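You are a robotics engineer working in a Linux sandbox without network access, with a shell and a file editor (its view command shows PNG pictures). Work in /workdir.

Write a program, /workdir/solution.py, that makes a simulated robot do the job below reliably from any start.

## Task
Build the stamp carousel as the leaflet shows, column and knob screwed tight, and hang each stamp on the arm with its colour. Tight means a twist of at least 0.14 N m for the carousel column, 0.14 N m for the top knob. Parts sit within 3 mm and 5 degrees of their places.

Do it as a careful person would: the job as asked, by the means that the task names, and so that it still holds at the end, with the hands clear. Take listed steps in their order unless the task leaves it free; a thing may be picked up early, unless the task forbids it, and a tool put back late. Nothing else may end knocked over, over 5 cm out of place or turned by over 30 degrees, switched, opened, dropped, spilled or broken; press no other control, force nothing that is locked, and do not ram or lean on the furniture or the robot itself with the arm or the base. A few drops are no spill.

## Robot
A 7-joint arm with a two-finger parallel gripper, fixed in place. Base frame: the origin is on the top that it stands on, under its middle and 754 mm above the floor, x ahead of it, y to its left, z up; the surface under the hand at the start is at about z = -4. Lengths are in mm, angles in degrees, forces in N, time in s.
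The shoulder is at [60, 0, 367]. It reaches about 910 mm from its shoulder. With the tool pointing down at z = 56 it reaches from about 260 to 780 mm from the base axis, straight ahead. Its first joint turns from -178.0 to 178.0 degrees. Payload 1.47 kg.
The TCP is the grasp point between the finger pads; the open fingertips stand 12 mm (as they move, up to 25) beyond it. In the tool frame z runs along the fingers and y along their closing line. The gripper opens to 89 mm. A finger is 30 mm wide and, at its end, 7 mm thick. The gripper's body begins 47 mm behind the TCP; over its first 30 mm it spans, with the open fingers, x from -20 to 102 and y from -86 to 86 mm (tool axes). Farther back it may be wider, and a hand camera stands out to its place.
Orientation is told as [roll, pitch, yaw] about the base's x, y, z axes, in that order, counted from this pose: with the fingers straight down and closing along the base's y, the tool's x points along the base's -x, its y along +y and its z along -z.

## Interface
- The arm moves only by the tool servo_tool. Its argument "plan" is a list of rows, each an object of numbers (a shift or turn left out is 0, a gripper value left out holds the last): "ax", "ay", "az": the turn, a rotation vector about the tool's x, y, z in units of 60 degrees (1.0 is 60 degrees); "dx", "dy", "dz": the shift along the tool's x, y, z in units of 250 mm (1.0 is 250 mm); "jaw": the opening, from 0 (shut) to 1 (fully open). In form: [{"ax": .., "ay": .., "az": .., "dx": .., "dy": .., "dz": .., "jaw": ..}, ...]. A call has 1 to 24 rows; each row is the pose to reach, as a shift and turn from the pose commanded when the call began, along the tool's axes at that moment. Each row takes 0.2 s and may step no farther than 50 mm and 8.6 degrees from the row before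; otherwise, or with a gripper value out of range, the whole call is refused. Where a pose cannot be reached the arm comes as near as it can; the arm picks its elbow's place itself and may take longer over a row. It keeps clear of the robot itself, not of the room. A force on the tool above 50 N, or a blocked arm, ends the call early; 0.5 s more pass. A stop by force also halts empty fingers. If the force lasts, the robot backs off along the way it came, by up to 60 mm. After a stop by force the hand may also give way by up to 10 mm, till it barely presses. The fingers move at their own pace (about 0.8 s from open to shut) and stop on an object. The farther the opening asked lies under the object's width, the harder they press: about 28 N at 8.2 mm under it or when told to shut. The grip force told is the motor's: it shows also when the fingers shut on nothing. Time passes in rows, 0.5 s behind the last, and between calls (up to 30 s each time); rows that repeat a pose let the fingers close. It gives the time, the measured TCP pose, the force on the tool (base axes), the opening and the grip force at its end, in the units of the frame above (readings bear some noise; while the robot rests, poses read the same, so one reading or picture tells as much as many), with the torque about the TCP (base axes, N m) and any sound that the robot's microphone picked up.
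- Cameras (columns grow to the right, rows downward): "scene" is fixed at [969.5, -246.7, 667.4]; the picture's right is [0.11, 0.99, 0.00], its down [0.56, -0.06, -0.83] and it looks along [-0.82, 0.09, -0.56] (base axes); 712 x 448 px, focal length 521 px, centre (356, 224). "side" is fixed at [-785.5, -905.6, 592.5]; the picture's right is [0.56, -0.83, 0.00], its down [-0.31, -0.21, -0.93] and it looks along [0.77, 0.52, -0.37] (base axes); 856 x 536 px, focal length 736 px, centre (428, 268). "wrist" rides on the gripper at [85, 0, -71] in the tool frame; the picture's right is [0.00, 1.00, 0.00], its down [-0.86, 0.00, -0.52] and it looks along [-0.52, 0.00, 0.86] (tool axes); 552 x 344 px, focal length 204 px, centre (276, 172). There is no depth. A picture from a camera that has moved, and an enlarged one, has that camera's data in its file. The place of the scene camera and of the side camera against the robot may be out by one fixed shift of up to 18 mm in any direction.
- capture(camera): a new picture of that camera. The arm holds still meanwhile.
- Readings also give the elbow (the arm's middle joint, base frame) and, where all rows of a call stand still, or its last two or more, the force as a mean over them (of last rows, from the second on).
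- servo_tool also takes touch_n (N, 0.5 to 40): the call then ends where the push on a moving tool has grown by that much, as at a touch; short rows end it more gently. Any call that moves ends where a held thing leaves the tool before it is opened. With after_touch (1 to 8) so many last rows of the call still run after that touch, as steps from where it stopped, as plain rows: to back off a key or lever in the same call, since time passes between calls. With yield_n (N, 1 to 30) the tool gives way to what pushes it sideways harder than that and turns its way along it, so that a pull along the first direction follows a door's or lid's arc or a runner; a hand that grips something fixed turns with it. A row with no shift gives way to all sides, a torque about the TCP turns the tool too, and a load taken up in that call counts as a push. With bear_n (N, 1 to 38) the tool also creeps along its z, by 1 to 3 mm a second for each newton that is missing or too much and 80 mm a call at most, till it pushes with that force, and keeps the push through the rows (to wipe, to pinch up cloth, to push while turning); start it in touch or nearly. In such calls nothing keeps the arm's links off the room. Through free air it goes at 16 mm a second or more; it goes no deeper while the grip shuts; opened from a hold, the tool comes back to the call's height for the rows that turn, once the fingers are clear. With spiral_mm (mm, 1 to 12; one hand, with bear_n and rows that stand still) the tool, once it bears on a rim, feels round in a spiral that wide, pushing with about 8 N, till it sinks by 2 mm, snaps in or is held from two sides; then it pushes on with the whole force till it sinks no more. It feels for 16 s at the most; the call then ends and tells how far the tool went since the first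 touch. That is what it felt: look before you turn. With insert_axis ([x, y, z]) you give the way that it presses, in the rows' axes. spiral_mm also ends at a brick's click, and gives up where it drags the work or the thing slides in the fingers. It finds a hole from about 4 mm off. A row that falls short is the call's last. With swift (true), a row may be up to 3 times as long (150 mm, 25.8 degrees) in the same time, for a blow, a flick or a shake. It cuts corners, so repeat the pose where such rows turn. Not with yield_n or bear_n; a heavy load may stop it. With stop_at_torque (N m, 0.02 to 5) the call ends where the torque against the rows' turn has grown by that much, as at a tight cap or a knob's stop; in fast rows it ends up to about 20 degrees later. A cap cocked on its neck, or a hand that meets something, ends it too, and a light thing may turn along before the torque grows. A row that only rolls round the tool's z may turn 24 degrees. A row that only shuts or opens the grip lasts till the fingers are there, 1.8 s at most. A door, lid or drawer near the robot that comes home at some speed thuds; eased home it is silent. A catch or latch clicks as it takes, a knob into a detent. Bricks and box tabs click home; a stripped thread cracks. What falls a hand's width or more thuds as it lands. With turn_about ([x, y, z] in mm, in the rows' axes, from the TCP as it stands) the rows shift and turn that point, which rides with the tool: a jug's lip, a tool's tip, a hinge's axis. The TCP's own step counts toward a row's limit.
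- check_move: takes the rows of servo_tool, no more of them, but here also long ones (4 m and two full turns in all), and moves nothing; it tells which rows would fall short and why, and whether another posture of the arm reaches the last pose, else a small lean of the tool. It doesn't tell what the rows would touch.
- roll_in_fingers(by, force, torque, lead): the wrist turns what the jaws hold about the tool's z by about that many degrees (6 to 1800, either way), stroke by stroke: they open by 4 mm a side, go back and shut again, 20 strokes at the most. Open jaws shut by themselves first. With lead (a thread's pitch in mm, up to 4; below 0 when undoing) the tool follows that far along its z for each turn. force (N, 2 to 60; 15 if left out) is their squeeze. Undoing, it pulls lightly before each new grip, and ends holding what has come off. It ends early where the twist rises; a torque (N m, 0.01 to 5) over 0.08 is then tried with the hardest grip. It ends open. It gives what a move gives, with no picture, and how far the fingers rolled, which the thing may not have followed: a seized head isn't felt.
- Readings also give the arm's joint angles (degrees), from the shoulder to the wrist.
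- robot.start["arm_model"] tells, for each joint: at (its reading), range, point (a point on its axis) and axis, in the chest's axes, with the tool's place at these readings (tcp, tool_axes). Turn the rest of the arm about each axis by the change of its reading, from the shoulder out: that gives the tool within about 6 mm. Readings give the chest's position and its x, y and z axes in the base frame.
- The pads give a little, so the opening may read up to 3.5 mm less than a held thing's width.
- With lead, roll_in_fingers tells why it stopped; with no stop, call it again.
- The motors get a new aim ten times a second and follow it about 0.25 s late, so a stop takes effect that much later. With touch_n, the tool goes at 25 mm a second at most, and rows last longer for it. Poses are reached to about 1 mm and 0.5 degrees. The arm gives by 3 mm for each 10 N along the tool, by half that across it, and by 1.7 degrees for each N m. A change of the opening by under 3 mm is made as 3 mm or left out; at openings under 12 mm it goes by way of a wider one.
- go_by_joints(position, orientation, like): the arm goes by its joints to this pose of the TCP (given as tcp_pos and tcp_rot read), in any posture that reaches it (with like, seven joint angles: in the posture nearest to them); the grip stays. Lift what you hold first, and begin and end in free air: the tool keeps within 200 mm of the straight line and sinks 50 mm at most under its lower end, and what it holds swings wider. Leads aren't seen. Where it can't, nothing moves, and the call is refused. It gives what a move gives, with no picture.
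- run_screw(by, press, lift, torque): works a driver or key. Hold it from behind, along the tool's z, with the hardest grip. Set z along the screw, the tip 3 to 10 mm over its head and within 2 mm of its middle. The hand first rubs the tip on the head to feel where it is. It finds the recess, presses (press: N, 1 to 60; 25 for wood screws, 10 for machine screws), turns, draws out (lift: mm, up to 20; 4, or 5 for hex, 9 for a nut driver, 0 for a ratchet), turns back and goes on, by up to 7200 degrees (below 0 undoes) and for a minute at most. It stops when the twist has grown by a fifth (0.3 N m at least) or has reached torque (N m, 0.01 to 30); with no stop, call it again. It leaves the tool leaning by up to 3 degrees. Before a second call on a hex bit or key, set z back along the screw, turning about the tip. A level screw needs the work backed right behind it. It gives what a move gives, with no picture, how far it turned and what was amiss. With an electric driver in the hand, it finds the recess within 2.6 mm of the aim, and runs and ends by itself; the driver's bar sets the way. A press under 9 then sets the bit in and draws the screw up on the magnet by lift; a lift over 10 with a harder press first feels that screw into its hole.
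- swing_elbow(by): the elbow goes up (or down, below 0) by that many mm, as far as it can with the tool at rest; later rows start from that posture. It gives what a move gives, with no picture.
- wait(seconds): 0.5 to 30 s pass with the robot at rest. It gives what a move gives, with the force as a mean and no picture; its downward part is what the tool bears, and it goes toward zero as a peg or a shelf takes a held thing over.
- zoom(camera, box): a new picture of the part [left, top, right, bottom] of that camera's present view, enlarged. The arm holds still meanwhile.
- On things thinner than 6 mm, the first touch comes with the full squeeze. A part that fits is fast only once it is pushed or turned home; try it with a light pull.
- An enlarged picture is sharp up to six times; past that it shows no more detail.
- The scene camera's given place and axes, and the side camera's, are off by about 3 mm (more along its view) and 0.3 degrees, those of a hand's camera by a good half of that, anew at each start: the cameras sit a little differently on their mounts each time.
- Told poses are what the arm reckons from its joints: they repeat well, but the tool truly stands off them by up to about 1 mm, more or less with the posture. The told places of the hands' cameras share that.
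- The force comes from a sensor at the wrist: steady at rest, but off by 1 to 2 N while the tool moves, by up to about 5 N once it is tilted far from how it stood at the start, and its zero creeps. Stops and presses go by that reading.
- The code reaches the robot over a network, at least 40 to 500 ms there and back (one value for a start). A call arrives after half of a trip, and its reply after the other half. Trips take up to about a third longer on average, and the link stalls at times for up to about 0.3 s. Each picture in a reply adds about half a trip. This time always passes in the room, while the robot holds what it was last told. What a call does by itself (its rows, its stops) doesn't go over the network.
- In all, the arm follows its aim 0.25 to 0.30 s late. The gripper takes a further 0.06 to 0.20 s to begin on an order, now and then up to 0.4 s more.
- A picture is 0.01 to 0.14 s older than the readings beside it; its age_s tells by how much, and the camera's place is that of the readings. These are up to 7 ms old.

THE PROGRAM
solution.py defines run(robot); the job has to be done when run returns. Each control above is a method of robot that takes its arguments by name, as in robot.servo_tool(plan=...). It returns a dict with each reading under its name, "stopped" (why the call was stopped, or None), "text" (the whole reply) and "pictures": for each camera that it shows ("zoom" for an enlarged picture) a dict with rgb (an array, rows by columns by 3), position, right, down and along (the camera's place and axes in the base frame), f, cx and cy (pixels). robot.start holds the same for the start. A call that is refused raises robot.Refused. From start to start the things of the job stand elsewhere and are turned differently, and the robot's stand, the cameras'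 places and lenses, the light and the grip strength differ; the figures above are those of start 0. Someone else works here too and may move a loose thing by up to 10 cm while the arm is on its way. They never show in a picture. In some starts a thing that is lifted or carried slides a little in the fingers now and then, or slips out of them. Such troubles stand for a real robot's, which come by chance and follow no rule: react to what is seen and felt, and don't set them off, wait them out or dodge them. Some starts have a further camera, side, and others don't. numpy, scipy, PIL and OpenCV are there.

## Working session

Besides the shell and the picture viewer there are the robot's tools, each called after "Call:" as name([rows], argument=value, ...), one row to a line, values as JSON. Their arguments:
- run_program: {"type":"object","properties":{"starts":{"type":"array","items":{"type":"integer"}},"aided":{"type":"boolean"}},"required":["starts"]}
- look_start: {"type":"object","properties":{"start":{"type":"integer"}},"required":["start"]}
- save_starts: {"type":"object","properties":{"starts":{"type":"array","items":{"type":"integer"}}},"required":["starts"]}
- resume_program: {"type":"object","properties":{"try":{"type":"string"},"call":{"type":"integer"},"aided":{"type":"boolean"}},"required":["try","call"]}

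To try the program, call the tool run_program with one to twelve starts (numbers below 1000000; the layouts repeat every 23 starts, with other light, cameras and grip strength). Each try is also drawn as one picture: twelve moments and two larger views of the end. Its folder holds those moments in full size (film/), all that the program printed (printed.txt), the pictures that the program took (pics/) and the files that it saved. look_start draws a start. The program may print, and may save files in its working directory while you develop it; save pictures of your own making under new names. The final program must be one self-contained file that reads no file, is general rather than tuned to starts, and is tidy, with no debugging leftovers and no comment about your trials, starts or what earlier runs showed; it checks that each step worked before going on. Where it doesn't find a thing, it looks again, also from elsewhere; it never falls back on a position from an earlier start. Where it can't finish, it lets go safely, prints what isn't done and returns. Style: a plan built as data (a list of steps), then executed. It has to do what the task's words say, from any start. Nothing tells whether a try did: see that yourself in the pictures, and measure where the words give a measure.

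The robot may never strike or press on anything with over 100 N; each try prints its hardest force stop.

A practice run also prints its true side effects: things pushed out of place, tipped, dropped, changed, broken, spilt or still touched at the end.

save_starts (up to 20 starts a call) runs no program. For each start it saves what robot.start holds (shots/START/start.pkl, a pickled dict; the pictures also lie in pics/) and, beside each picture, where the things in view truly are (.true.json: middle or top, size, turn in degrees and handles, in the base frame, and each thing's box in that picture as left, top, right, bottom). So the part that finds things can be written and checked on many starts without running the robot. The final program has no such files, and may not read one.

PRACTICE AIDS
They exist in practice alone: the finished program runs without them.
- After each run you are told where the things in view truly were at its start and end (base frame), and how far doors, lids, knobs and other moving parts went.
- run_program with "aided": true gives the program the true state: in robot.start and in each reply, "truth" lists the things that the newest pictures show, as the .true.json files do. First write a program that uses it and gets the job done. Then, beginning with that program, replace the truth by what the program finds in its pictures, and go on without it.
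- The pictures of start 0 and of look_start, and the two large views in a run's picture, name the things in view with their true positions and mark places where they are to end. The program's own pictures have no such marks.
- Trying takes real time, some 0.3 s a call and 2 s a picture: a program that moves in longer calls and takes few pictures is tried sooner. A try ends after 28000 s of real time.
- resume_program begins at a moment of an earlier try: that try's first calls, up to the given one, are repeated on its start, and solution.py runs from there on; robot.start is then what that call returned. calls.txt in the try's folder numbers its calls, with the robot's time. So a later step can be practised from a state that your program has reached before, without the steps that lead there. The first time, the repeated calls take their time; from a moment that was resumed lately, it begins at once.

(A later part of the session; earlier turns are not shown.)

```bash
cd /workdir && wc -l src/*.py && cat src/10_head.py src/20_parts.py src/30_robot.py
```

```text
  128 src/10_head.py
  177 src/20_parts.py
  211 src/30_robot.py
  231 src/40_view.py
  189 src/50_scene.py
  207 src/60_planner.py
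  247 src/70_builder.py
   36 src/80_plan.py
 1426 total
"""Build the stamp carousel as its leaflet shows and hang each stamp on the arm with its colour.

Everything is found with the hand camera by fitting the outlines of the known parts to its
pictures. Lengths are in mm and angles in degrees; a pose is a 4 x 4 matrix in the base frame.
"""
import itertools
from dataclasses import dataclass
from functools import cached_property

import cv2
import numpy as np
from numpy.linalg import inv, norm
from scipy.optimize import least_squares
from scipy.spatial import ConvexHull
from scipy.spatial.transform import Rotation


class Trouble(Exception):
    """A step did not work as it should."""


# ---------------------------------------------------------------- geometry

UP = np.array([0.0, 0.0, 1.0])


def pose_at(position=(0, 0, 0), turn=(0, 0, 0)):
    """Pose from a position and a rotation vector; both may be stacked."""
    position, turn = np.broadcast_arrays(np.array(position, float), np.array(turn, float))
    pose = np.zeros(position.shape[:-1] + (4, 4))
    axes = Rotation.from_rotvec(np.radians(turn).reshape(-1, 3)).as_matrix()
    pose[..., :3, :3] = axes.reshape(position.shape + (3,))
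    pose[..., :3, 3] = position
    pose[..., 3, 3] = 1
    return pose


def spin(angle):
    return pose_at(turn=np.multiply.outer(angle, UP))


def shifted(pose, by):
    return pose_at(by) @ pose


def raised(pose, by):
    return shifted(pose, by * UP)


def carry(pose, points):
    """Points given in a pose's own frame, in the frame that the pose is given in."""
    points = np.asarray(points, float)
    if points.ndim == 1:
        return pose[..., :3, :3] @ points + pose[..., :3, 3]
    return points @ np.swapaxes(pose[..., :3, :3], -1, -2) + pose[..., None, :3, 3]


def turn_of(pose):
    return Rotation.from_matrix(pose[..., :3, :3]).as_rotvec(degrees=True)


def unwound_turns(poses):
    """Rotation vectors of a run of poses that go on past half a turn instead of jumping back."""
    turns = [np.zeros(3)]
    for turn in turn_of(poses):
        turns.append(min(turn, turn - 360 * unit(turn), key=lambda option: norm(option - turns[-1])))
    return np.array(turns[1:])


def apart(a, b):
    """Distance and angle between two poses."""
    return norm(a[:3, 3] - b[:3, 3]), norm(turn_of(inv(a) @ b))


def between(a, b, share):
    step = inv(a) @ b
    return a @ pose_at(np.multiply.outer(share, step[:3, 3]), np.multiply.outer(share, turn_of(step)))


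def tilt_of(pose):
    return np.degrees(np.arccos(np.clip(pose[..., 2, 2], -1, 1)))


def bearing(vector):
    return np.degrees(np.arctan2(vector[..., 1], vector[..., 0]))


def yaw_of(pose):
    """The turn about the vertical that is left when the pose's tilt is taken out."""
    return np.degrees(np.arctan2(pose[..., 1, 0] - pose[..., 0, 1], pose[..., 0, 0] + pose[..., 1, 1]))


def upright(pose):
    return pose_at(pose[:3, 3], yaw_of(pose) * UP)


def wrapped(angle):
    return (angle + 180) % 360 - 180


def unit(vectors):
    return vectors / np.maximum(norm(vectors, axis=-1, keepdims=True), 1e-9)


def circle(radius, height, angles):
    angles = np.radians(angles)
    return np.stack(np.broadcast_arrays(radius * np.cos(angles), radius * np.sin(angles), height), -1)


def shares(length, pitch):
    """Middles of the equal pieces, none longer than pitch, that a length divides into (0 to 1)."""
    count = max(1, int(np.ceil(length / pitch)))
    return (np.arange(count) + 0.5) / count


def grid(*axes):
    return np.array(list(itertools.product(*axes)), float)


def span(reach, pitch):
    count = int(round(reach / pitch))
    return np.arange(-count, count + 1) * pitch


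def sideways(reach, pitch=1):
    return grid(span(reach, pitch), span(reach, pitch), [0])


# ---------------------------------------------------------------- the parts

ARM_THICKNESS = 4.0
FORK = [(-11.6, 6.0), (-11.2, 7.2), (-5.6, 12.2), (1.9, 13.3), (14.9, 12.0), (15.8, 9.2),
        (9.4, 5.75), (4.9, 5.75), (1.2, 7.5), (-2.9, 6.8), (-6.1, 4.0), (-7.3, 0.0)]


@dataclass(frozen=True)
class Shape:
    """A body of revolution that stands on its origin; a wheel also has four forked arms."""

    profile: tuple          # (radius, height) from the bottom up
    rings: tuple = ()       # circles on the surface that show as edges
    seat: float = 0         # distance of a wheel's fork seats from its axis
    width: float = 0        # where it is gripped
    grip_height: float = 0  # where the fingertips cross its axis
    grip_shift: float = 11  # how far toward their lower corner leaning fingers take it
    tilts: tuple = ()       # at which it comes to rest when it does not stand

    @cached_property
    def radii(self):
        return np.array(self.profile, float)[:, 0]

    @cached_property
    def heights(self):
        return np.array(self.profile, float)[:, 1]

    @property
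    def height(self):
        return self.heights[-1]

    @property
    def radius(self):
        return self.seat + 18 if self.seat else self.radii.max()

    @property
    def middle(self):
        return self.height / 2 * UP

    @cached_property
    def cloud(self):
        """Points spread over the surface."""
        points = [[self.height * UP]]
        for low, high in itertools.pairwise(np.array(self.profile, float)):
            for r, z in np.linspace(low, high, 2 + int(norm(high - low) / 10)):
                points.append(circle(r, z, 360 * shares(2 * np.pi * r, min(9, 1.1 * r))))
        if self.seat:
            arm = [(x, y) for x in np.arange(18, self.seat - 10, 8) for y in (-6, 6)]
            arm += [(self.seat + x, side * y) for x, y in FORK[2:5] + [(8, 12.7)] for side in (-1, 1)]
            points += list(carry(spin(np.arange(4) * 90), np.insert(arm, 2, ARM_THICKNESS, axis=1)))
        return np.unique(np.concatenate(points).round(2), axis=0)

    @cached_property
    def boxes(self):
        """Lower and upper corners of two crossed boxes that about hold the shape."""
        long, short = self.radius, 13.5 if self.seat else 0.6 * self.radius
        return np.array([[(-x, -y, 0), (x, y, self.height)] for x, y in ((long, short), (short, long))])

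    def stances(self, tilts):
        """Poses in which it rests at these tilts, turned every way, with its middle over the origin."""
        turns = np.arange(0, 90, 3) if self.seat else 360 * shares(np.pi * self.height, 4)
        poses = np.concatenate([spin(turns if self.seat or tilt % 180 else [0]) @ pose_at(turn=(0, tilt, 0))
                                for tilt in tilts]) @ pose_at(-self.middle)
        return shifted(poses, np.outer(-carry(poses, self.cloud)[..., 2].min(1), UP))

    def hides(self, points, eye, margin=-0.25):
        """Which points lie behind this shape as the eye sees it (all in the shape's frame)."""
        rays = unit(eye - points)
        flat = rays[:, :2]
        nearest = -np.sum(points[:, :2] * flat, 1) / np.maximum(np.sum(flat ** 2, 1), 1e-9)
        rise = np.where(abs(rays[:, 2:]) < 1e-6, 1e-6, rays[:, 2:])
        ways = np.c_[(self.heights - points[:, 2:]) / rise, nearest]
        probes = points[:, None] + ways[..., None] * rays[:, None]
        radii = np.c_[np.tile(self.radii, (len(points), 1)),
                      np.interp(probes[:, -1, 2], self.heights, self.radii, left=-99, right=-99)]
        hidden = np.any((ways > 1.2) & (norm(probes[..., :2], axis=2) < radii + margin), axis=1)
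        if self.seat:
            way = (ARM_THICKNESS / 2 - points[:, 2:]) / rise
            across, along = np.sort(abs(points + way * rays)[:, :2], axis=1).T
            half_width = np.where(along > self.seat - 12, 13.5, 6.5) + margin
            hidden |= (way[:, 0] > 6) & (along < self.seat + 16 + margin) & (across < half_width)
        return hidden

    def outline(self, eye, pitch):
        """Points on the edges that the eye sees, and the edges' directions there."""
        edges = [*self._round_edges(eye, pitch), *self._arm_edges(eye, pitch)]
        points = np.concatenate([p for p, _ in edges])
        directions = np.concatenate([np.broadcast_to(d, p.shape) for p, d in edges])
        seen = ~self.hides(points, eye)
        return points[seen], unit(directions[seen])

    def _round_edges(self, eye, pitch):
        distance, toward = norm(eye[:2]) + 1e-6, bearing(eye)
        corners = np.array([(0, 0), *self.profile, (0, self.height)], float)

        def faces(k, angles):
            (r, z), (dr, dz) = corners[k], corners[k + 1] - corners[k]
            return dz * (distance * np.cos(np.radians(angles - toward)) - r) > dr * (eye[2] - z)

        for k, (r, z) in enumerate(self.profile, 1):
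            angles = 360 * shares(2 * np.pi * r, pitch)
            if (r, z) not in self.rings:
                angles = angles[faces(k - 1, angles) != faces(k, angles)]
                yield circle(r, z, angles), circle(1, 0, angles + 90)
            dr, dz = corners[k + 1] - corners[k]
            cosine = (r + dr * (eye[2] - z) / dz) / distance if dz else 2
            for side in (-1, 1) if abs(cosine) < 1 else ():
                angle, part = toward + side * np.degrees(np.arccos(cosine)), shares(dz, pitch)
                yield circle(r + dr * part, z + dz * part, angle), circle(dr, dz, angle)
        for r, z in self.rings:
            angles = 360 * shares(2 * np.pi * max(r, 10), pitch)
            yield circle(r, z, angles), circle(1, 0, angles + 90)

    def _arm_edges(self, eye, pitch):
        half = np.array([(11, 6, 0)] + [(self.seat + x, y, 0) for x, y in FORK])
        for turn in spin(np.arange(4) * 90) if self.seat else ():
            for a, b in itertools.pairwise(carry(turn, np.r_[half, half[-2::-1] * (1, -1, 1)])):
                wall_shows = np.cross(UP, b - a) @ (eye - a) > 0
                level = ARM_THICKNESS * (wall_shows != (eye[2] > 0))
                yield a + np.outer(shares(norm(b - a), pitch), b - a) + level * UP, b - a


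def stamp_shape(radius, shoulder):
    profile = ((radius - 1, 0), (radius - 1, 2), (radius, 2), (radius, shoulder), (4.5, 21), (4.5, 45),
               (9.5, 50), (11.5, 51.5), (11.5, 63.5), (9, 67))
    return Shape(profile, width=23, grip_height=53.5, tilts=(90 + 1.15 * (radius - 11.5),))


def wheel_shape(seat):
    return Shape(((12, 0), (12, 22)), ((5.6, 21.5),), seat, width=24, grip_height=10.5, grip_shift=3)


FOOT = Shape(((69, 0), (69, 9), (15.5, 14), (13, 20), (4, 20), (4, 25.5), (3, 28)), ((4, 20),))
COLUMN = Shape(((12.2, 0), (12.2, 31), (9, 36), (9, 75), (5, 75), (5, 191), (4, 192.5), (4, 198), (3, 200.5)),
               ((12.2, 31), (9, 36), (9, 75), (5, 191), (3, 200.5)), width=10, grip_height=166, tilts=(92.6,))
SPACER = Shape(((8.75, 0), (8.75, 72)), ((8.75, 72), (5.6, 71.5)), width=17.6, grip_height=50, tilts=(90,))
KNOB = Shape(((14, 0), (14, 16), (9, 21)), width=28, grip_height=4.5, tilts=(22, 36, 90, 180))
LARGE_WHEEL, SMALL_WHEEL = wheel_shape(64), wheel_shape(40)
LARGE_STAMP, SMALL_STAMP = stamp_shape(18, 14), stamp_shape(12, 14)

# The colours of a wheel's arms, anticlockwise from its x axis. The leaflet's view from above
# has the two lists lying over each other.
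ARM_COLOURS = {"large wheel": ("red", "blue", "green", "yellow"),
               "small wheel": ("orange", "purple", "teal", "white")}
FORKS = {f"{colour} stamp": (wheel, 90 * k)
         for wheel, colours in ARM_COLOURS.items() for k, colour in enumerate(colours)}
SHAPES = {"foot": FOOT, "column": COLUMN, "large wheel": LARGE_WHEEL, "spacer": SPACER,
          "small wheel": SMALL_WHEEL, "knob": KNOB,
          **{name: LARGE_STAMP if wheel == "large wheel" else SMALL_STAMP for name, (wheel, _) in FORKS.items()}}
ORDER = ("column", "large wheel", "yellow stamp", "green stamp", "blue stamp", "red stamp",
         "spacer", "small wheel", "knob", "white stamp", "teal stamp", "purple stamp", "orange stamp")
STACK = {"column": 20, "large wheel": 95, "spacer": 117, "small wheel": 189, "knob": 212.5}
COLUMN_TOP = STACK["column"] + COLUMN.height
THREAD_LENGTH = {"column": 4.5, "knob": 7.5}
THREAD_PITCH = 1.25
STAMP_HANGS_AT = 47.8  # the height on a stamp that rests on the top of its fork
BOARD_SIZE = (180, 60, 12)
PEG_HEIGHT = 19


@dataclass(eq=False)
class Part:
    name: str
    shape: Shape
    pose: np.ndarray = None  # where it was last seen
    quality: float = 0       # how well it showed; zero while it is missing
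    mounted: bool = False

    @property
    def middle(self):
        return carry(self.pose, self.shape.middle)

    @property
    def cloud(self):
        return carry(self.pose, self.shape.cloud)


# ---------------------------------------------------------------- the robot

FULL_GAP = 89.0
PALM = 46.0  # behind the TCP
FINGERS_DOWN = pose_at(turn=(180, 0, 0))  # with the camera toward +x
ZERO_ORIENTATION = np.diag([-1.0, 1.0, -1.0])
PLATE = np.array([(-140, -135, 50), (140, 215, 100)], float)  # lower and upper corner of the arm's base plate
POLE = np.array([-100.0, 170.0])


def fingertip(gap):
    """How far the fingertips stand beyond the TCP at this opening."""
    return 25 - (gap - 14) ** 2 / 433


def hand_axes(heading, lean):
    """Fingers down with the camera toward the heading; the hand leans toward the camera by lean."""
    return spin(heading) @ pose_at(turn=np.multiply.outer(lean, (0, 1, 0))) @ FINGERS_DOWN


def finger_boxes(gap):
    """Lower and upper corners of boxes that hold the fingers and the palm."""
    half, tip = gap / 2, fingertip(gap)
    finger = np.array([[(-16, half, tip - 40), (16, half + 7, tip)],
                       [(-9, half, tip - 45), (9, half + 14, tip - 7)],
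                       [(-16, half, -PALM), (16, half + 20, tip - 35)],
                       [(-7, half, -65 - 0.3 * gap), (7, 55 + 0.36 * gap, tip - 47)]])
    return np.concatenate([finger, np.sort(finger * (1, -1, 1), axis=1), [[(-25, -51, -83), (25, 51, -PALM)]]])


def hand_boxes(gap):
    """The same for the whole hand with its camera and the wrist."""
    return np.concatenate([finger_boxes(gap),
                           [[(-37, -51, -150), (37, 51, -83)], [(-48, -55, -290), (48, 55, -150)],
                            [(-55, -19, -125), (-28, 19, -83)], [(30, -8, -125), (85, 8, -88)],
                            [(77, -18, -99), (110, 18, -66)]]])


class OpenFingers:
    """The edges of the fully open fingers that the hand camera sees against the background."""

    middle, height, seat = np.zeros(3), 35, 0
    EDGES = np.array([[(-11, 44.4, 12.3), (11, 44.4, 12.3)], [(-14.5, 44.4, -22), (-14.5, 44.4, 9)],
                      [(16, 51.4, -6), (16, 51.4, 8)]])

    def outline(self, eye, pitch):
        start, end = np.r_[self.EDGES, self.EDGES * (1, -1, 1)].swapaxes(0, 1)
        points = start + np.multiply.outer(shares(40, pitch), end - start)
        return points.reshape(-1, 3), np.tile(unit(end - start), (len(points), 1))


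def length_to_segment(points, a, b):
    share = np.clip(np.sum((points - a) * (b - a), -1) / np.sum((b - a) ** 2 + 1e-9, -1), 0, 1)
    return norm(points - a - share[..., None] * (b - a), axis=-1)


class Chain:
    """The arm's kinematics, for many postures at once."""

    def __init__(self, start):
        model = start["arm_model"]
        chest = np.array(start["chest position"])
        self.rest, self.limits = np.array(model["at"]), np.array(model["range"])
        self.points, self.axes = model["point"] + chest, unit(np.array(model["axis"]))
        self.tool = pose_at(model["tcp"] + chest, turn_of(np.array(model["tool_axes"]).T))
        self.shoulder = self.points[0]

    def forward(self, joints):
        """Tool poses, and a point and the axis of each joint."""
        link, points, axes = np.eye(4), [], []
        for point, axis, angle in zip(self.points, self.axes, (joints - self.rest).T):
            link = link @ pose_at(point, np.outer(angle, axis)) @ pose_at(-point)
            points.append(carry(link, point))
            axes.append(link[:, :3, :3] @ axis)
        return link @ self.tool, np.stack(points, 1), np.stack(axes, 1)

    def solve(self, goals, swivel, joints=None):
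        """Postures for the goals with the third joint near swivel, and how awkward each one is."""
        rounds = 12
        if joints is None:
            rounds, outward = 35, bearing(goals[:, :3, 3] - self.shoulder)
            joints = np.tile([0.0, -10, 0, 130, 0, 55, 0], (len(goals), 1))
            joints[:, 0], joints[:, 6] = outward, wrapped(outward - yaw_of(goals @ FINGERS_DOWN))
        for left in range(rounds, -1, -1):
            tools, points, axes = self.forward(joints)
            miss = np.c_[(goals - tools)[:, :3, 3] / 5, turn_of(goals @ inv(tools))]
            sweep = np.radians(np.cross(axes, tools[:, None, :3, 3] - points)) / 5
            transposed = np.concatenate([sweep, axes], 2)
            jacobian = transposed.swapaxes(1, 2)
            wish = np.zeros(joints.shape + (1,))
            if left > 4:
                wish[:, 2, 0], wish[:, 4, 0] = 0.5 * (swivel - joints[:, 2]), -0.2 * joints[:, 4]
            gain = np.linalg.solve(jacobian @ transposed + 1e-3 * np.eye(6), miss[..., None] - jacobian @ wish)
            step = (wish + transposed @ gain)[..., 0]
            joints = joints + step * 15 / np.maximum(15, abs(step).max(1, keepdims=True))
        return joints, np.where(norm(miss, axis=1) < 0.2, self.awkwardness(joints, points, axes), np.inf)

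    def awkwardness(self, joints, points, axes):
        """Grows as a posture nears a joint's end, full stretch or the robot's own body."""
        elbow, wrist, flange = points[:, 3], points[:, 4], points[:, 6]
        housing = elbow + 30 * (unit(wrist - elbow) - axes[:, 3])
        trunk = self.shoulder * (1, 1, 0), self.shoulder
        play = np.minimum(joints - self.limits[:, 0], self.limits[:, 1] - joints)
        room = np.c_[(play - (5, 3, 5, 1.5, 5, 5, 8)) / (25, 20, 25, 8, 90, 25, 35),
                     (length_to_segment(wrist, *trunk) - 132) / 30,
                     (length_to_segment(flange, *trunk) - 135) / 30,
                     (646 - norm(wrist - self.shoulder, axis=1)) / 25,
                     (length_to_segment(POLE, self.shoulder[:2], housing[:, :2]) - 125) / 45,
                     (elbow[:, 2] - 300) / 80]
        cost = 4 * np.sum(np.clip(1 - room, 0, 1) ** 2, 1) + (abs(joints[:, 2]) + abs(joints[:, 4])) / 60
        return np.where(room.min(1) > 0, cost + abs(joints[:, 6]) / 200, np.inf)


class Arm:
    """Moves the robot and keeps its latest readings."""

    def __init__(self, robot):
        self.robot, self.reading = robot, robot.start
        self.aim = self.pose  # the pose last commanded, from which the next rows count
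        self.hitch = None     # why the last move ended early

    @property
    def pose(self):
        turn = Rotation.from_euler("xyz", self.reading["tcp_rot"], degrees=True).as_matrix()
        return pose_at(self.reading["tcp_pos"], turn_of(turn @ ZERO_ORIENTATION))

    @property
    def joints(self):
        return np.array(self.reading["joint angles"])

    @property
    def gap(self):
        return self.reading["finger_gap"]

    @property
    def force(self):
        return np.array(self.reading.get("mean force", self.reading["force"]))

    @property
    def twist(self):
        """The torque that works against a clockwise turn about the vertical."""
        return self.reading["ft_torque"][2]

    @property
    def on_aim(self):
        distance, angle = apart(self.pose, self.aim)
        return distance < 2.5 + 0.4 * norm(self.force) and angle < 1.5 + 2 * norm(self.reading["ft_torque"])

    @staticmethod
    def rows(steps):
        rows = np.c_[steps[:, :3, 3] / 250, unwound_turns(steps) / 60].tolist()
        return [dict(zip(("dx", "dy", "dz", "ax", "ay", "az"), row)) for row in rows]

    def servo(self, steps, **options):
        """Goes through poses given in the frame of the aim; tells whether it got to the last."""
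        self.reading = self.robot.servo_tool(plan=self.rows(steps), **options)
        self.aim, self.hitch = self.aim @ steps[-1], self.reading["stopped"]
        for _ in range(2):
            if not self.hitch and not self.on_aim:
                self.rest()
        if self.hitch or not self.on_aim:
            self.aim, self.hitch = self.pose, self.hitch or "the arm fell short of its goal"
        elif norm(self.force) < 2:
            self.aim = between(self.aim, self.pose, 0.35)
        return not self.hitch

    def follow(self, path, pace=45, turn_pace=8, **options):
        """Goes straight from pose to pose, so many mm and degrees a row; tells whether it got there."""
        poses = []
        for a, b in itertools.pairwise([self.aim, *path]):
            distance, angle = apart(a, b)
            count = int(max(distance / pace, angle / turn_pace)) + 1
            poses += list(between(a, b, np.arange(1, count + 1) / count))
        while poses:
            steps = inv(self.aim) @ np.array(poses[:24])
            fits = norm(np.diff(unwound_turns(steps), axis=0, prepend=0), axis=1) < turn_pace + 0.5
            steps = steps[np.logical_and.accumulate(fits)]
            if not self.servo(steps, **options):
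                return False
            del poses[:len(steps)]
        return True

    def can_follow(self, path):
        return "fall short" not in self.robot.check_move(plan=self.rows(inv(self.aim) @ path))["text"]

    def take_posture(self, goal, joints):
        angles = Rotation.from_matrix(goal[:3, :3] @ ZERO_ORIENTATION).as_euler("xyz", degrees=True)
        try:
            self.reading = self.robot.go_by_joints(position=goal[:3, 3].tolist(), orientation=angles.tolist(),
                                                   like=joints.tolist())
        except self.robot.Refused:
            return False
        self.aim = self.pose
        return not self.reading["stopped"]

    def set_gap(self, gap):
        self.reading = self.robot.servo_tool(plan=[{"jaw": float(min(1, gap / FULL_GAP))}])

    def roll(self, angle, turn_pace=23, lead=0, **options):
        """Turns clockwise about the tool's own axis; tells whether it turned all the way."""
        angles = np.outer(np.linspace(0, angle, 3)[1:], UP)
        return self.follow(self.aim @ pose_at(angles * lead / 360, angles), turn_pace=turn_pace, **options)

    def push(self, by):
        """Moves the aim along the tool; where the tool cannot follow, the arm springs."""
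        self.follow([self.aim @ pose_at(by * UP)], pace=2.5)

    def rest(self):
        self.reading = self.robot.wait(seconds=0.5)
```

```bash
cd /workdir && cat src/70_builder.py src/80_plan.py dev/hooks.py mk lg
```

```text
# ---------------------------------------------------------------- the work

PRESS = 4.0          # the arm is sprung down by this much while it turns, so that the foot stays put
SNUG, TIGHT, TIGHT_ENOUGH = 0.07, 0.22, 0.17  # twists in N m


class Builder:
    """Carries out the steps of the plan. Each one raises Trouble unless it has worked."""

    def __init__(self, robot):
        self.arm = Arm(robot)
        self.scene = Scene(Camera(self.arm))
        self.planner = Planner(robot.start, self.scene)
        self.load = self.hold = None  # the part in the fingers, and the tool's pose in its frame
        self.way_out = [raised(self.arm.pose, max(0, 420 - self.arm.pose[2, 3]))]

    # -- moving

    def try_move(self, path, **options):
        arrived = self.arm.follow(path, **options)
        self.track_load()
        return arrived

    def move(self, path, **options):
        if not self.try_move(path, **options):
            raise Trouble(self.arm.hitch)

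    def track_load(self):
        part = self.load
        if part is not None:
            part.pose = self.arm.pose @ inv(self.hold)
            if self.arm.gap < 4:
                self.load, part.quality = None, 0
                part.pose = pose_at((*part.middle[:2], self.scene.level))
                raise Trouble(f"the {part.name} slipped out of the fingers")

    def leave(self):
        """Goes up from the work to travelling height."""
        path = [pose for pose in self.way_out if pose[2, 3] > self.arm.pose[2, 3] - 4]
        if path:
            self.move(path)
        self.way_out = []
        if self.load is None and self.arm.gap < FULL_GAP - 3:
            self.arm.set_gap(FULL_GAP)

    def travel(self, route):
        """Goes to the first pose of a route, in its posture."""
        if np.isinf(route.cost):
            raise Trouble("there is no free way within the arm's reach")
        self.leave()
        goal, start = route.poses[0], self.arm.joints
        floor = min(goal[2, 3], self.arm.pose[2, 3])
        stages = np.linspace(start, route.joints, 2 + int(abs(route.joints - start)[:6].max() / 60))[1:]
        for joints, pose in zip(stages[:-1], self.planner.chain.forward(stages)[0]):
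            self.arm.take_posture(raised(pose, max(0, floor - pose[2, 3])), joints)
            self.track_load()
        arrived = self.arm.take_posture(goal, route.joints)
        self.track_load()
        if not arrived:
            self.move([goal])

    def descend(self, route):
        """Goes down a route to the last pose before the work."""
        if not self.arm.can_follow(route.poses[1:]):
            raise Trouble("the arm would fall short on its route")
        self.way_out = list(route.poses[2::-1])
        self.move(route.poses[1:3])

    # -- looking

    def find(self, parts):
        """Looks for those of the parts that are missing, from one lookout after another."""
        for route, thorough in self.planner.lookouts(parts):
            if all(part.quality for part in parts):
                return
            self.travel(route)
            self.scene.glance(thorough)
        missing = [part.name for part in parts if not part.quality]
        if missing:
            raise Trouble("not found: " + ", ".join(missing))

    def check_hold(self):
        """Sees how the load sits in the fingers."""
        part = self.load
        self.track_load()
        frame = part.pose @ pose_at(part.shape.grip_height * UP, yaw_of(self.hold @ FINGERS_DOWN) * UP)
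        sighting = self.scene.sight(part, IN_FINGERS, frame)
        if sighting.quality < 0.4:
            raise Trouble(f"the {part.name} does not show in the fingers")
        self.hold = inv(sighting.pose) @ sighting.tool

    def check_carousel(self, name):
        if not self.scene.measure_carousel(self.scene.parts[name]):
            raise Trouble(f"the {name} does not show in its place")

    # -- handling

    def reach(self, part, plan_route):
        """Gets over the place of a route that is still free when the hand is there."""
        for _ in range(4):
            self.find([part])
            route = plan_route()
            self.travel(route)
            if self.scene.review(route.poses[3][:3, 3], self.load):
                return route
        raise Trouble("things keep changing places")

    def shut_on(self, part):
        self.arm.set_gap(0)
        if abs(self.arm.gap - part.shape.width) > 3.5:
            gap = self.arm.gap
            self.arm.set_gap(part.shape.width + OPENING)
            raise Trouble(f"the fingers shut to {gap} mm, which is not the width of the {part.name}")

    def pick_up(self, part, plan_route):
        route = self.reach(part, plan_route)
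        self.arm.set_gap(part.shape.width + OPENING)
        self.descend(route)
        if not self.scene.measure(part):
            raise Trouble(f"the {part.name} is not where it was")
        near, grip = way_down(part.pose @ route.hold)
        self.way_out[0] = near
        self.move([near, grip], pace=5, touch_n=6)
        self.shut_on(part)
        self.load, self.hold = part, route.hold
        self.move([near], pace=10)

    def bring(self, part):
        """Fetches a part to the carousel; gives the tool's poses that take it the rest of the way."""
        if self.load is not part:
            self.pick_up(part, lambda: self.planner.to_fetch(part))
        holds = spin([0] if part.shape.seat else np.arange(0, 360, 15)) @ self.hold
        route = self.reach(part, lambda: cheapest(self.planner.to_place(part, holds)))
        self.hold = route.hold
        self.descend(route)
        self.check_hold()
        if part.name == "column":
            self.scene.move_carousel(self.scene.sight(self.scene.foot, UPRIGHT).pose[:3, 3])
        way = self.scene.place_of(part.name) @ way_in(part.name) @ self.hold
        self.move(way[:1], pace=10)
        self.way_out[0] = way[0]
        return way, list(route.poses[-2:])

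    def let_go(self, way_out):
        """Leaves the load on the carousel and rises to where it can be seen."""
        part, self.load = self.load, None
        self.arm.set_gap(part.shape.width + OPENING)
        part.mounted, part.pose = True, self.scene.place_of(part.name)
        self.way_out = way_out
        self.move([raised(self.arm.aim, 65)], pace=20)

    # -- the steps

    def survey(self):
        if not self.scene.camera.calibrate():
            raise Trouble("the fingers do not show in the hand camera")
        self.find(list(self.scene.parts.values()))
        self.scene.foot.mounted = True
        self.scene.note_board()
        self.planner.note_bounds()
        self.planner.choose_yaw()

    def start_thread(self, name):
        part = self.scene.parts[name]
        way, way_out = self.bring(part)
        self.arm.rest()
        hanging = self.arm.force[2]
        if self.try_move([raised(way[1], -5)], pace=1, touch_n=3):
            raise Trouble(f"the {name} met nothing")
        axis = self.scene.place_of(name)
        pressed = raised(way[1], self.arm.pose[2, 3] - way[1, 2, 3] - 1.8)
        self.try_move(axis @ spin(np.linspace(0, -FIRST_TURN, 16)) @ inv(axis) @ pressed, stop_at_torque=2 * SNUG)
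        seated = raised(self.arm.aim, self.arm.pose[2, 3] - self.arm.aim[2, 3])
        self.try_move([raised(seated, 2)])
        self.arm.rest()
        pull = hanging - self.arm.force[2]
        self.try_move([seated])
        P('PULL', pull, 'height', (part.pose - self.scene.place_of(name))[2, 3])  #DEV
        if pull < 2:
            raise Trouble(f"the thread of the {name} has not caught")
        self.let_go(way_out)

    def tighten(self, name):
        part = self.scene.parts[name]
        route = self.planner.to_turn(part)
        self.travel(route)
        self.arm.set_gap(part.shape.width + OPENING)
        self.descend(route)
        sighting = self.scene.sight(part, UPRIGHT)
        if sighting.quality < STILL_THERE:
            raise Trouble(f"the {name} does not show in its place")
        start = pose_at((*carry(sighting.pose, part.shape.height * UP)[:2], 0), (0, 0, 0)) @ pose_at(-route.poses[3][:3, 3] * (1, 1, 0)) @ route.poses[3]
        self.move(way_down(start), pace=5, touch_n=8)
        twist = 0
        for _ in range(int(THREAD_LENGTH[name] / THREAD_PITCH * 360 / STROKE) + 5):
            idle = self.arm.twist
            self.shut_on(part)
            self.arm.push(PRESS)
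            if not self.arm.roll(STROKE, 8, THREAD_PITCH, stop_at_torque=SNUG):
                twist = self.arm.twist - idle
                if twist < TIGHT - 0.02:
                    self.arm.roll(30, 1.3, stop_at_torque=TIGHT - twist)
                    twist = max(twist, self.arm.twist - idle)
            self.arm.push(-PRESS)
            self.arm.set_gap(part.shape.width + OPENING)
            if twist > TIGHT_ENOUGH:
                break
            turned = (yaw_of(inv(start) @ self.arm.pose) + 30) % 360 - 30
            start = raised(start, -THREAD_PITCH * turned / 360)
            self.arm.roll(-turned)
            self.move([start], pace=5)
        else:
            raise Trouble(f"the {name} does not get tight")
        P('TWIST', twist)  #DEV
        if name == "column":
            self.try_move([raised(self.arm.aim, -8)], pace=0.5, touch_n=4)
            self.arm.rest()
            P('LEVEL', self.scene.level, self.arm.pose[2, 3] + PALM - COLUMN_TOP)  #DEV
            self.scene.move_carousel((*self.scene.foot.middle[:2], self.arm.pose[2, 3] + PALM - COLUMN_TOP))
        self.move([raised(self.arm.aim, 95 if name == "column" else 65)], pace=20)
        self.check_carousel("column" if name == "column" else "small wheel")

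    def slide_on(self, name):
        part = self.scene.parts[name]
        (over, seat), way_out = self.bring(part)
        self.move([raised(over, -22)], pace=1.2, touch_n=5)
        self.try_move([raised(seat, -0.5)], pace=4, touch_n=9)
        if self.arm.pose[2, 3] > seat[2, 3] + 2.5:
            raise Trouble(f"the {name} sticks on the column")
        self.let_go(way_out)
        if part.shape.seat:
            self.check_carousel(name)
        if name != "large wheel":
            self.check_carousel("column")

    def hang(self, name):
        part = self.scene.parts[name]
        (_, inside, seat), way_out = self.bring(part)
        self.move([inside], pace=3, touch_n=4)
        self.way_out.insert(0, inside)
        self.try_move([seat], pace=2, touch_n=3)
        self.let_go(way_out)
        self.check_carousel(FORKS[name][0])
        sighting = self.scene.sight(part, UPRIGHT)
        P('HUNG', name, sighting.quality, (inv(part.pose) @ sighting.pose)[:3, 3], self.scene.yaws)  #DEV


# ---------------------------------------------------------------- the plan

PLAN = [
    (Builder.survey,),
    (Builder.start_thread, "column"),
    (Builder.tighten, "column"),
    (Builder.slide_on, "large wheel"),
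    (Builder.hang, "yellow stamp"),
    (Builder.hang, "green stamp"),
    (Builder.hang, "blue stamp"),
    (Builder.hang, "red stamp"),
    (Builder.slide_on, "spacer"),
    (Builder.slide_on, "small wheel"),
    (Builder.start_thread, "knob"),
    (Builder.tighten, "knob"),
    (Builder.hang, "white stamp"),
    (Builder.hang, "teal stamp"),
    (Builder.hang, "purple stamp"),
    (Builder.hang, "orange stamp"),
]


def run(robot):
    builder = Builder(robot)
    for action, *names in PLAN:
        for _ in range(3):
            P('STEP', action.__name__, names)  #DEV
            try:
                action(builder, *names)
                break
            except Trouble as trouble:
                P('TROUBLE', trouble)  #DEV
                print(action.__name__, names, trouble)
        else:
            break
    builder.leave()
import time as _t, pickle as _pk
_L=open('log.txt','w'); _T0=_t.time(); _S={}
np.set_printoptions(precision=2,suppress=True,linewidth=200)
def P(*a): print('%4.0f'%(_t.time()-_T0),*a,file=_L,flush=True)
def _nm(sh): return {LARGE_STAMP:'Lstamp',SMALL_STAMP:'Sstamp'}.get(sh) or next((k for k,v in SHAPES.items() if v is sh),'fingers')
def _ps(p): return '%s tilt %.1f yaw %.1f'%(p[:3,3],tilt_of(p),yaw_of(p))
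def _wrap(cls,name,after=None,before=None):
    f=cls.__dict__[name]; st=isinstance(f,staticmethod); f=getattr(cls,name)
    def g(*a,**k):
        if before: before(*a,**k)
        r=f(*a,**k)
        if after: after(r,*a,**k)
        return r
    setattr(cls,name,staticmethod(g) if st else g)
_N=[0]; _FITS=[]; _ERR=[]
class _Rob:
    def __init__(s,r): s._r=r; s.start=r.start; s.Refused=r.Refused
    def __getattr__(s,n):
        f=getattr(s._r,n)
        def g(**k):
            _N[0]+=1
            try: r=f(**k)
            except s._r.Refused as e: P('  #%d'%_N[0],n,'REFUSED',str(e)[:150],{a:np.round(b).tolist() for a,b in k.items() if a not in('plan','camera')}); raise
            if n=='check_move':
                if 'fall short' in r['text']: P('  #%d'%_N[0],'check',r['text'][:300].replace('\n',' '))
            elif 'tcp_pos' in r:
                P('  #%d'%_N[0],n[:5],'t',r['time'],r['tcp_pos'],'F',r.get('mean force',r['force']),'Tz',r['ft_torque'][2],'gap',r['finger_gap'],np.round(r['joint angles']).astype(int).tolist(),
                  {a:b for a,b in k.items() if a in('touch_n','stop_at_torque','bear_n')} or '',('STOP '+r['stopped'][:140]) if r['stopped'] else '',{a:r[a] for a in r if a not in('stopped','text','time','tcp_pos','tcp_rot','force','ft_torque','finger_gap','gripper_force','joint angles','elbow','chest position','chest axes','pictures','truth','mean force') and 'allow' not in a} or '')
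            return r
        return g
def _fit(r,v,shape,pose,play,others=(),frame=None):
    P('    fit #%d'%_N[0],_nm(shape),'q %.2f'%r.quality,_ps(r.pose))
    _FITS.append((_N[0],_nm(shape),v.tool,inv(v.tool)@v.camera,_S['arm'].gap,pose,play,[(o.name,o.pose) for o in others],frame,r.pose,r.quality,_S.get('tag')))
_wrap(View,'fit',lambda *a,**k:None if _S.get('loc') else _fit(*a,**k))
_wrap(View,'locate',lambda *a,**k:(_S.pop('loc'),_fit(*a,**k)),lambda *a,**k:_S.__setitem__('loc',1))
_wrap(Arm,'servo',lambda r,a,*x,**k:_ERR.append((_N[0],a.aim,a.pose,a.force)))
_wrap(Arm,'take_posture',lambda r,a,g,j:_ERR.append((-_N[0],g,a.pose,a.force)))
_wrap(Arm,'__init__',lambda r,a,rob:_S.__setitem__('arm',a))
_wrap(Scene,'examine',before=lambda s,sign,spot,th:P('   examine',_nm(sign.shapes[0]),spot.round()))
_wrap(Scene,'enter',lambda r,s,v,sh,sg,o:P('   ENTER',r,[p.name for p in s.parts.values() if p.quality==sg.quality]))
_run=run
def run(robot):
    try: _run(_Rob(robot))
    except Exception:
        import traceback; P(traceback.format_exc()); raise
    finally: _pk.dump(_ERR,open('err.pkl','wb')); _pk.dump(_FITS,open('fits.pkl','wb')); P('END cpu',_t.process_time())
def _route(r,pl,part,*a):
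    if not a: P('  route',part.name,'cost %.1f'%r.cost,*(('lean %.0f'%np.degrees(np.arcsin(-r.hold[2,0])),r.joints.round()) if r.cost<99 else ()))
_wrap(Planner,'to_fetch',_route); _wrap(Planner,'to_turn',_route)
_wrap(Builder,'check_hold',lambda r,b:P('HOLD',b.load.name,'move at grip (tool)',carry(inv(b.hold),b.load.shape.grip_height*UP)-carry(inv(_S['h']),b.load.shape.grip_height*UP),'turn',turn_of(inv(b.hold)@_S['h']),'q %.2f'%_FITS[-1][10]),lambda b:_S.__setitem__('h',b.hold))
_wrap(Camera,'calibrate',lambda r,c:P('CAL',r,(c.mount-c.told_mount)[:3,3]))
cat src/*.py dev/hooks.py > solution.py
python -m pyflakes solution.py 2>/dev/null | head; python -m py_compile solution.py
#!/bin/bash
# lg run from-pattern count
sed -n "/$2/,\$p" runs/$1/log.txt | sed "s/  */ /g; s/, /,/g; s/{\"joints allow.*}//; s/stopped in row/row/; s/the force on the tool changed by as much as was as.*/touch/; s/\[ /[/g" | cut -c1-${4:-170} | head -${3:-40}
```

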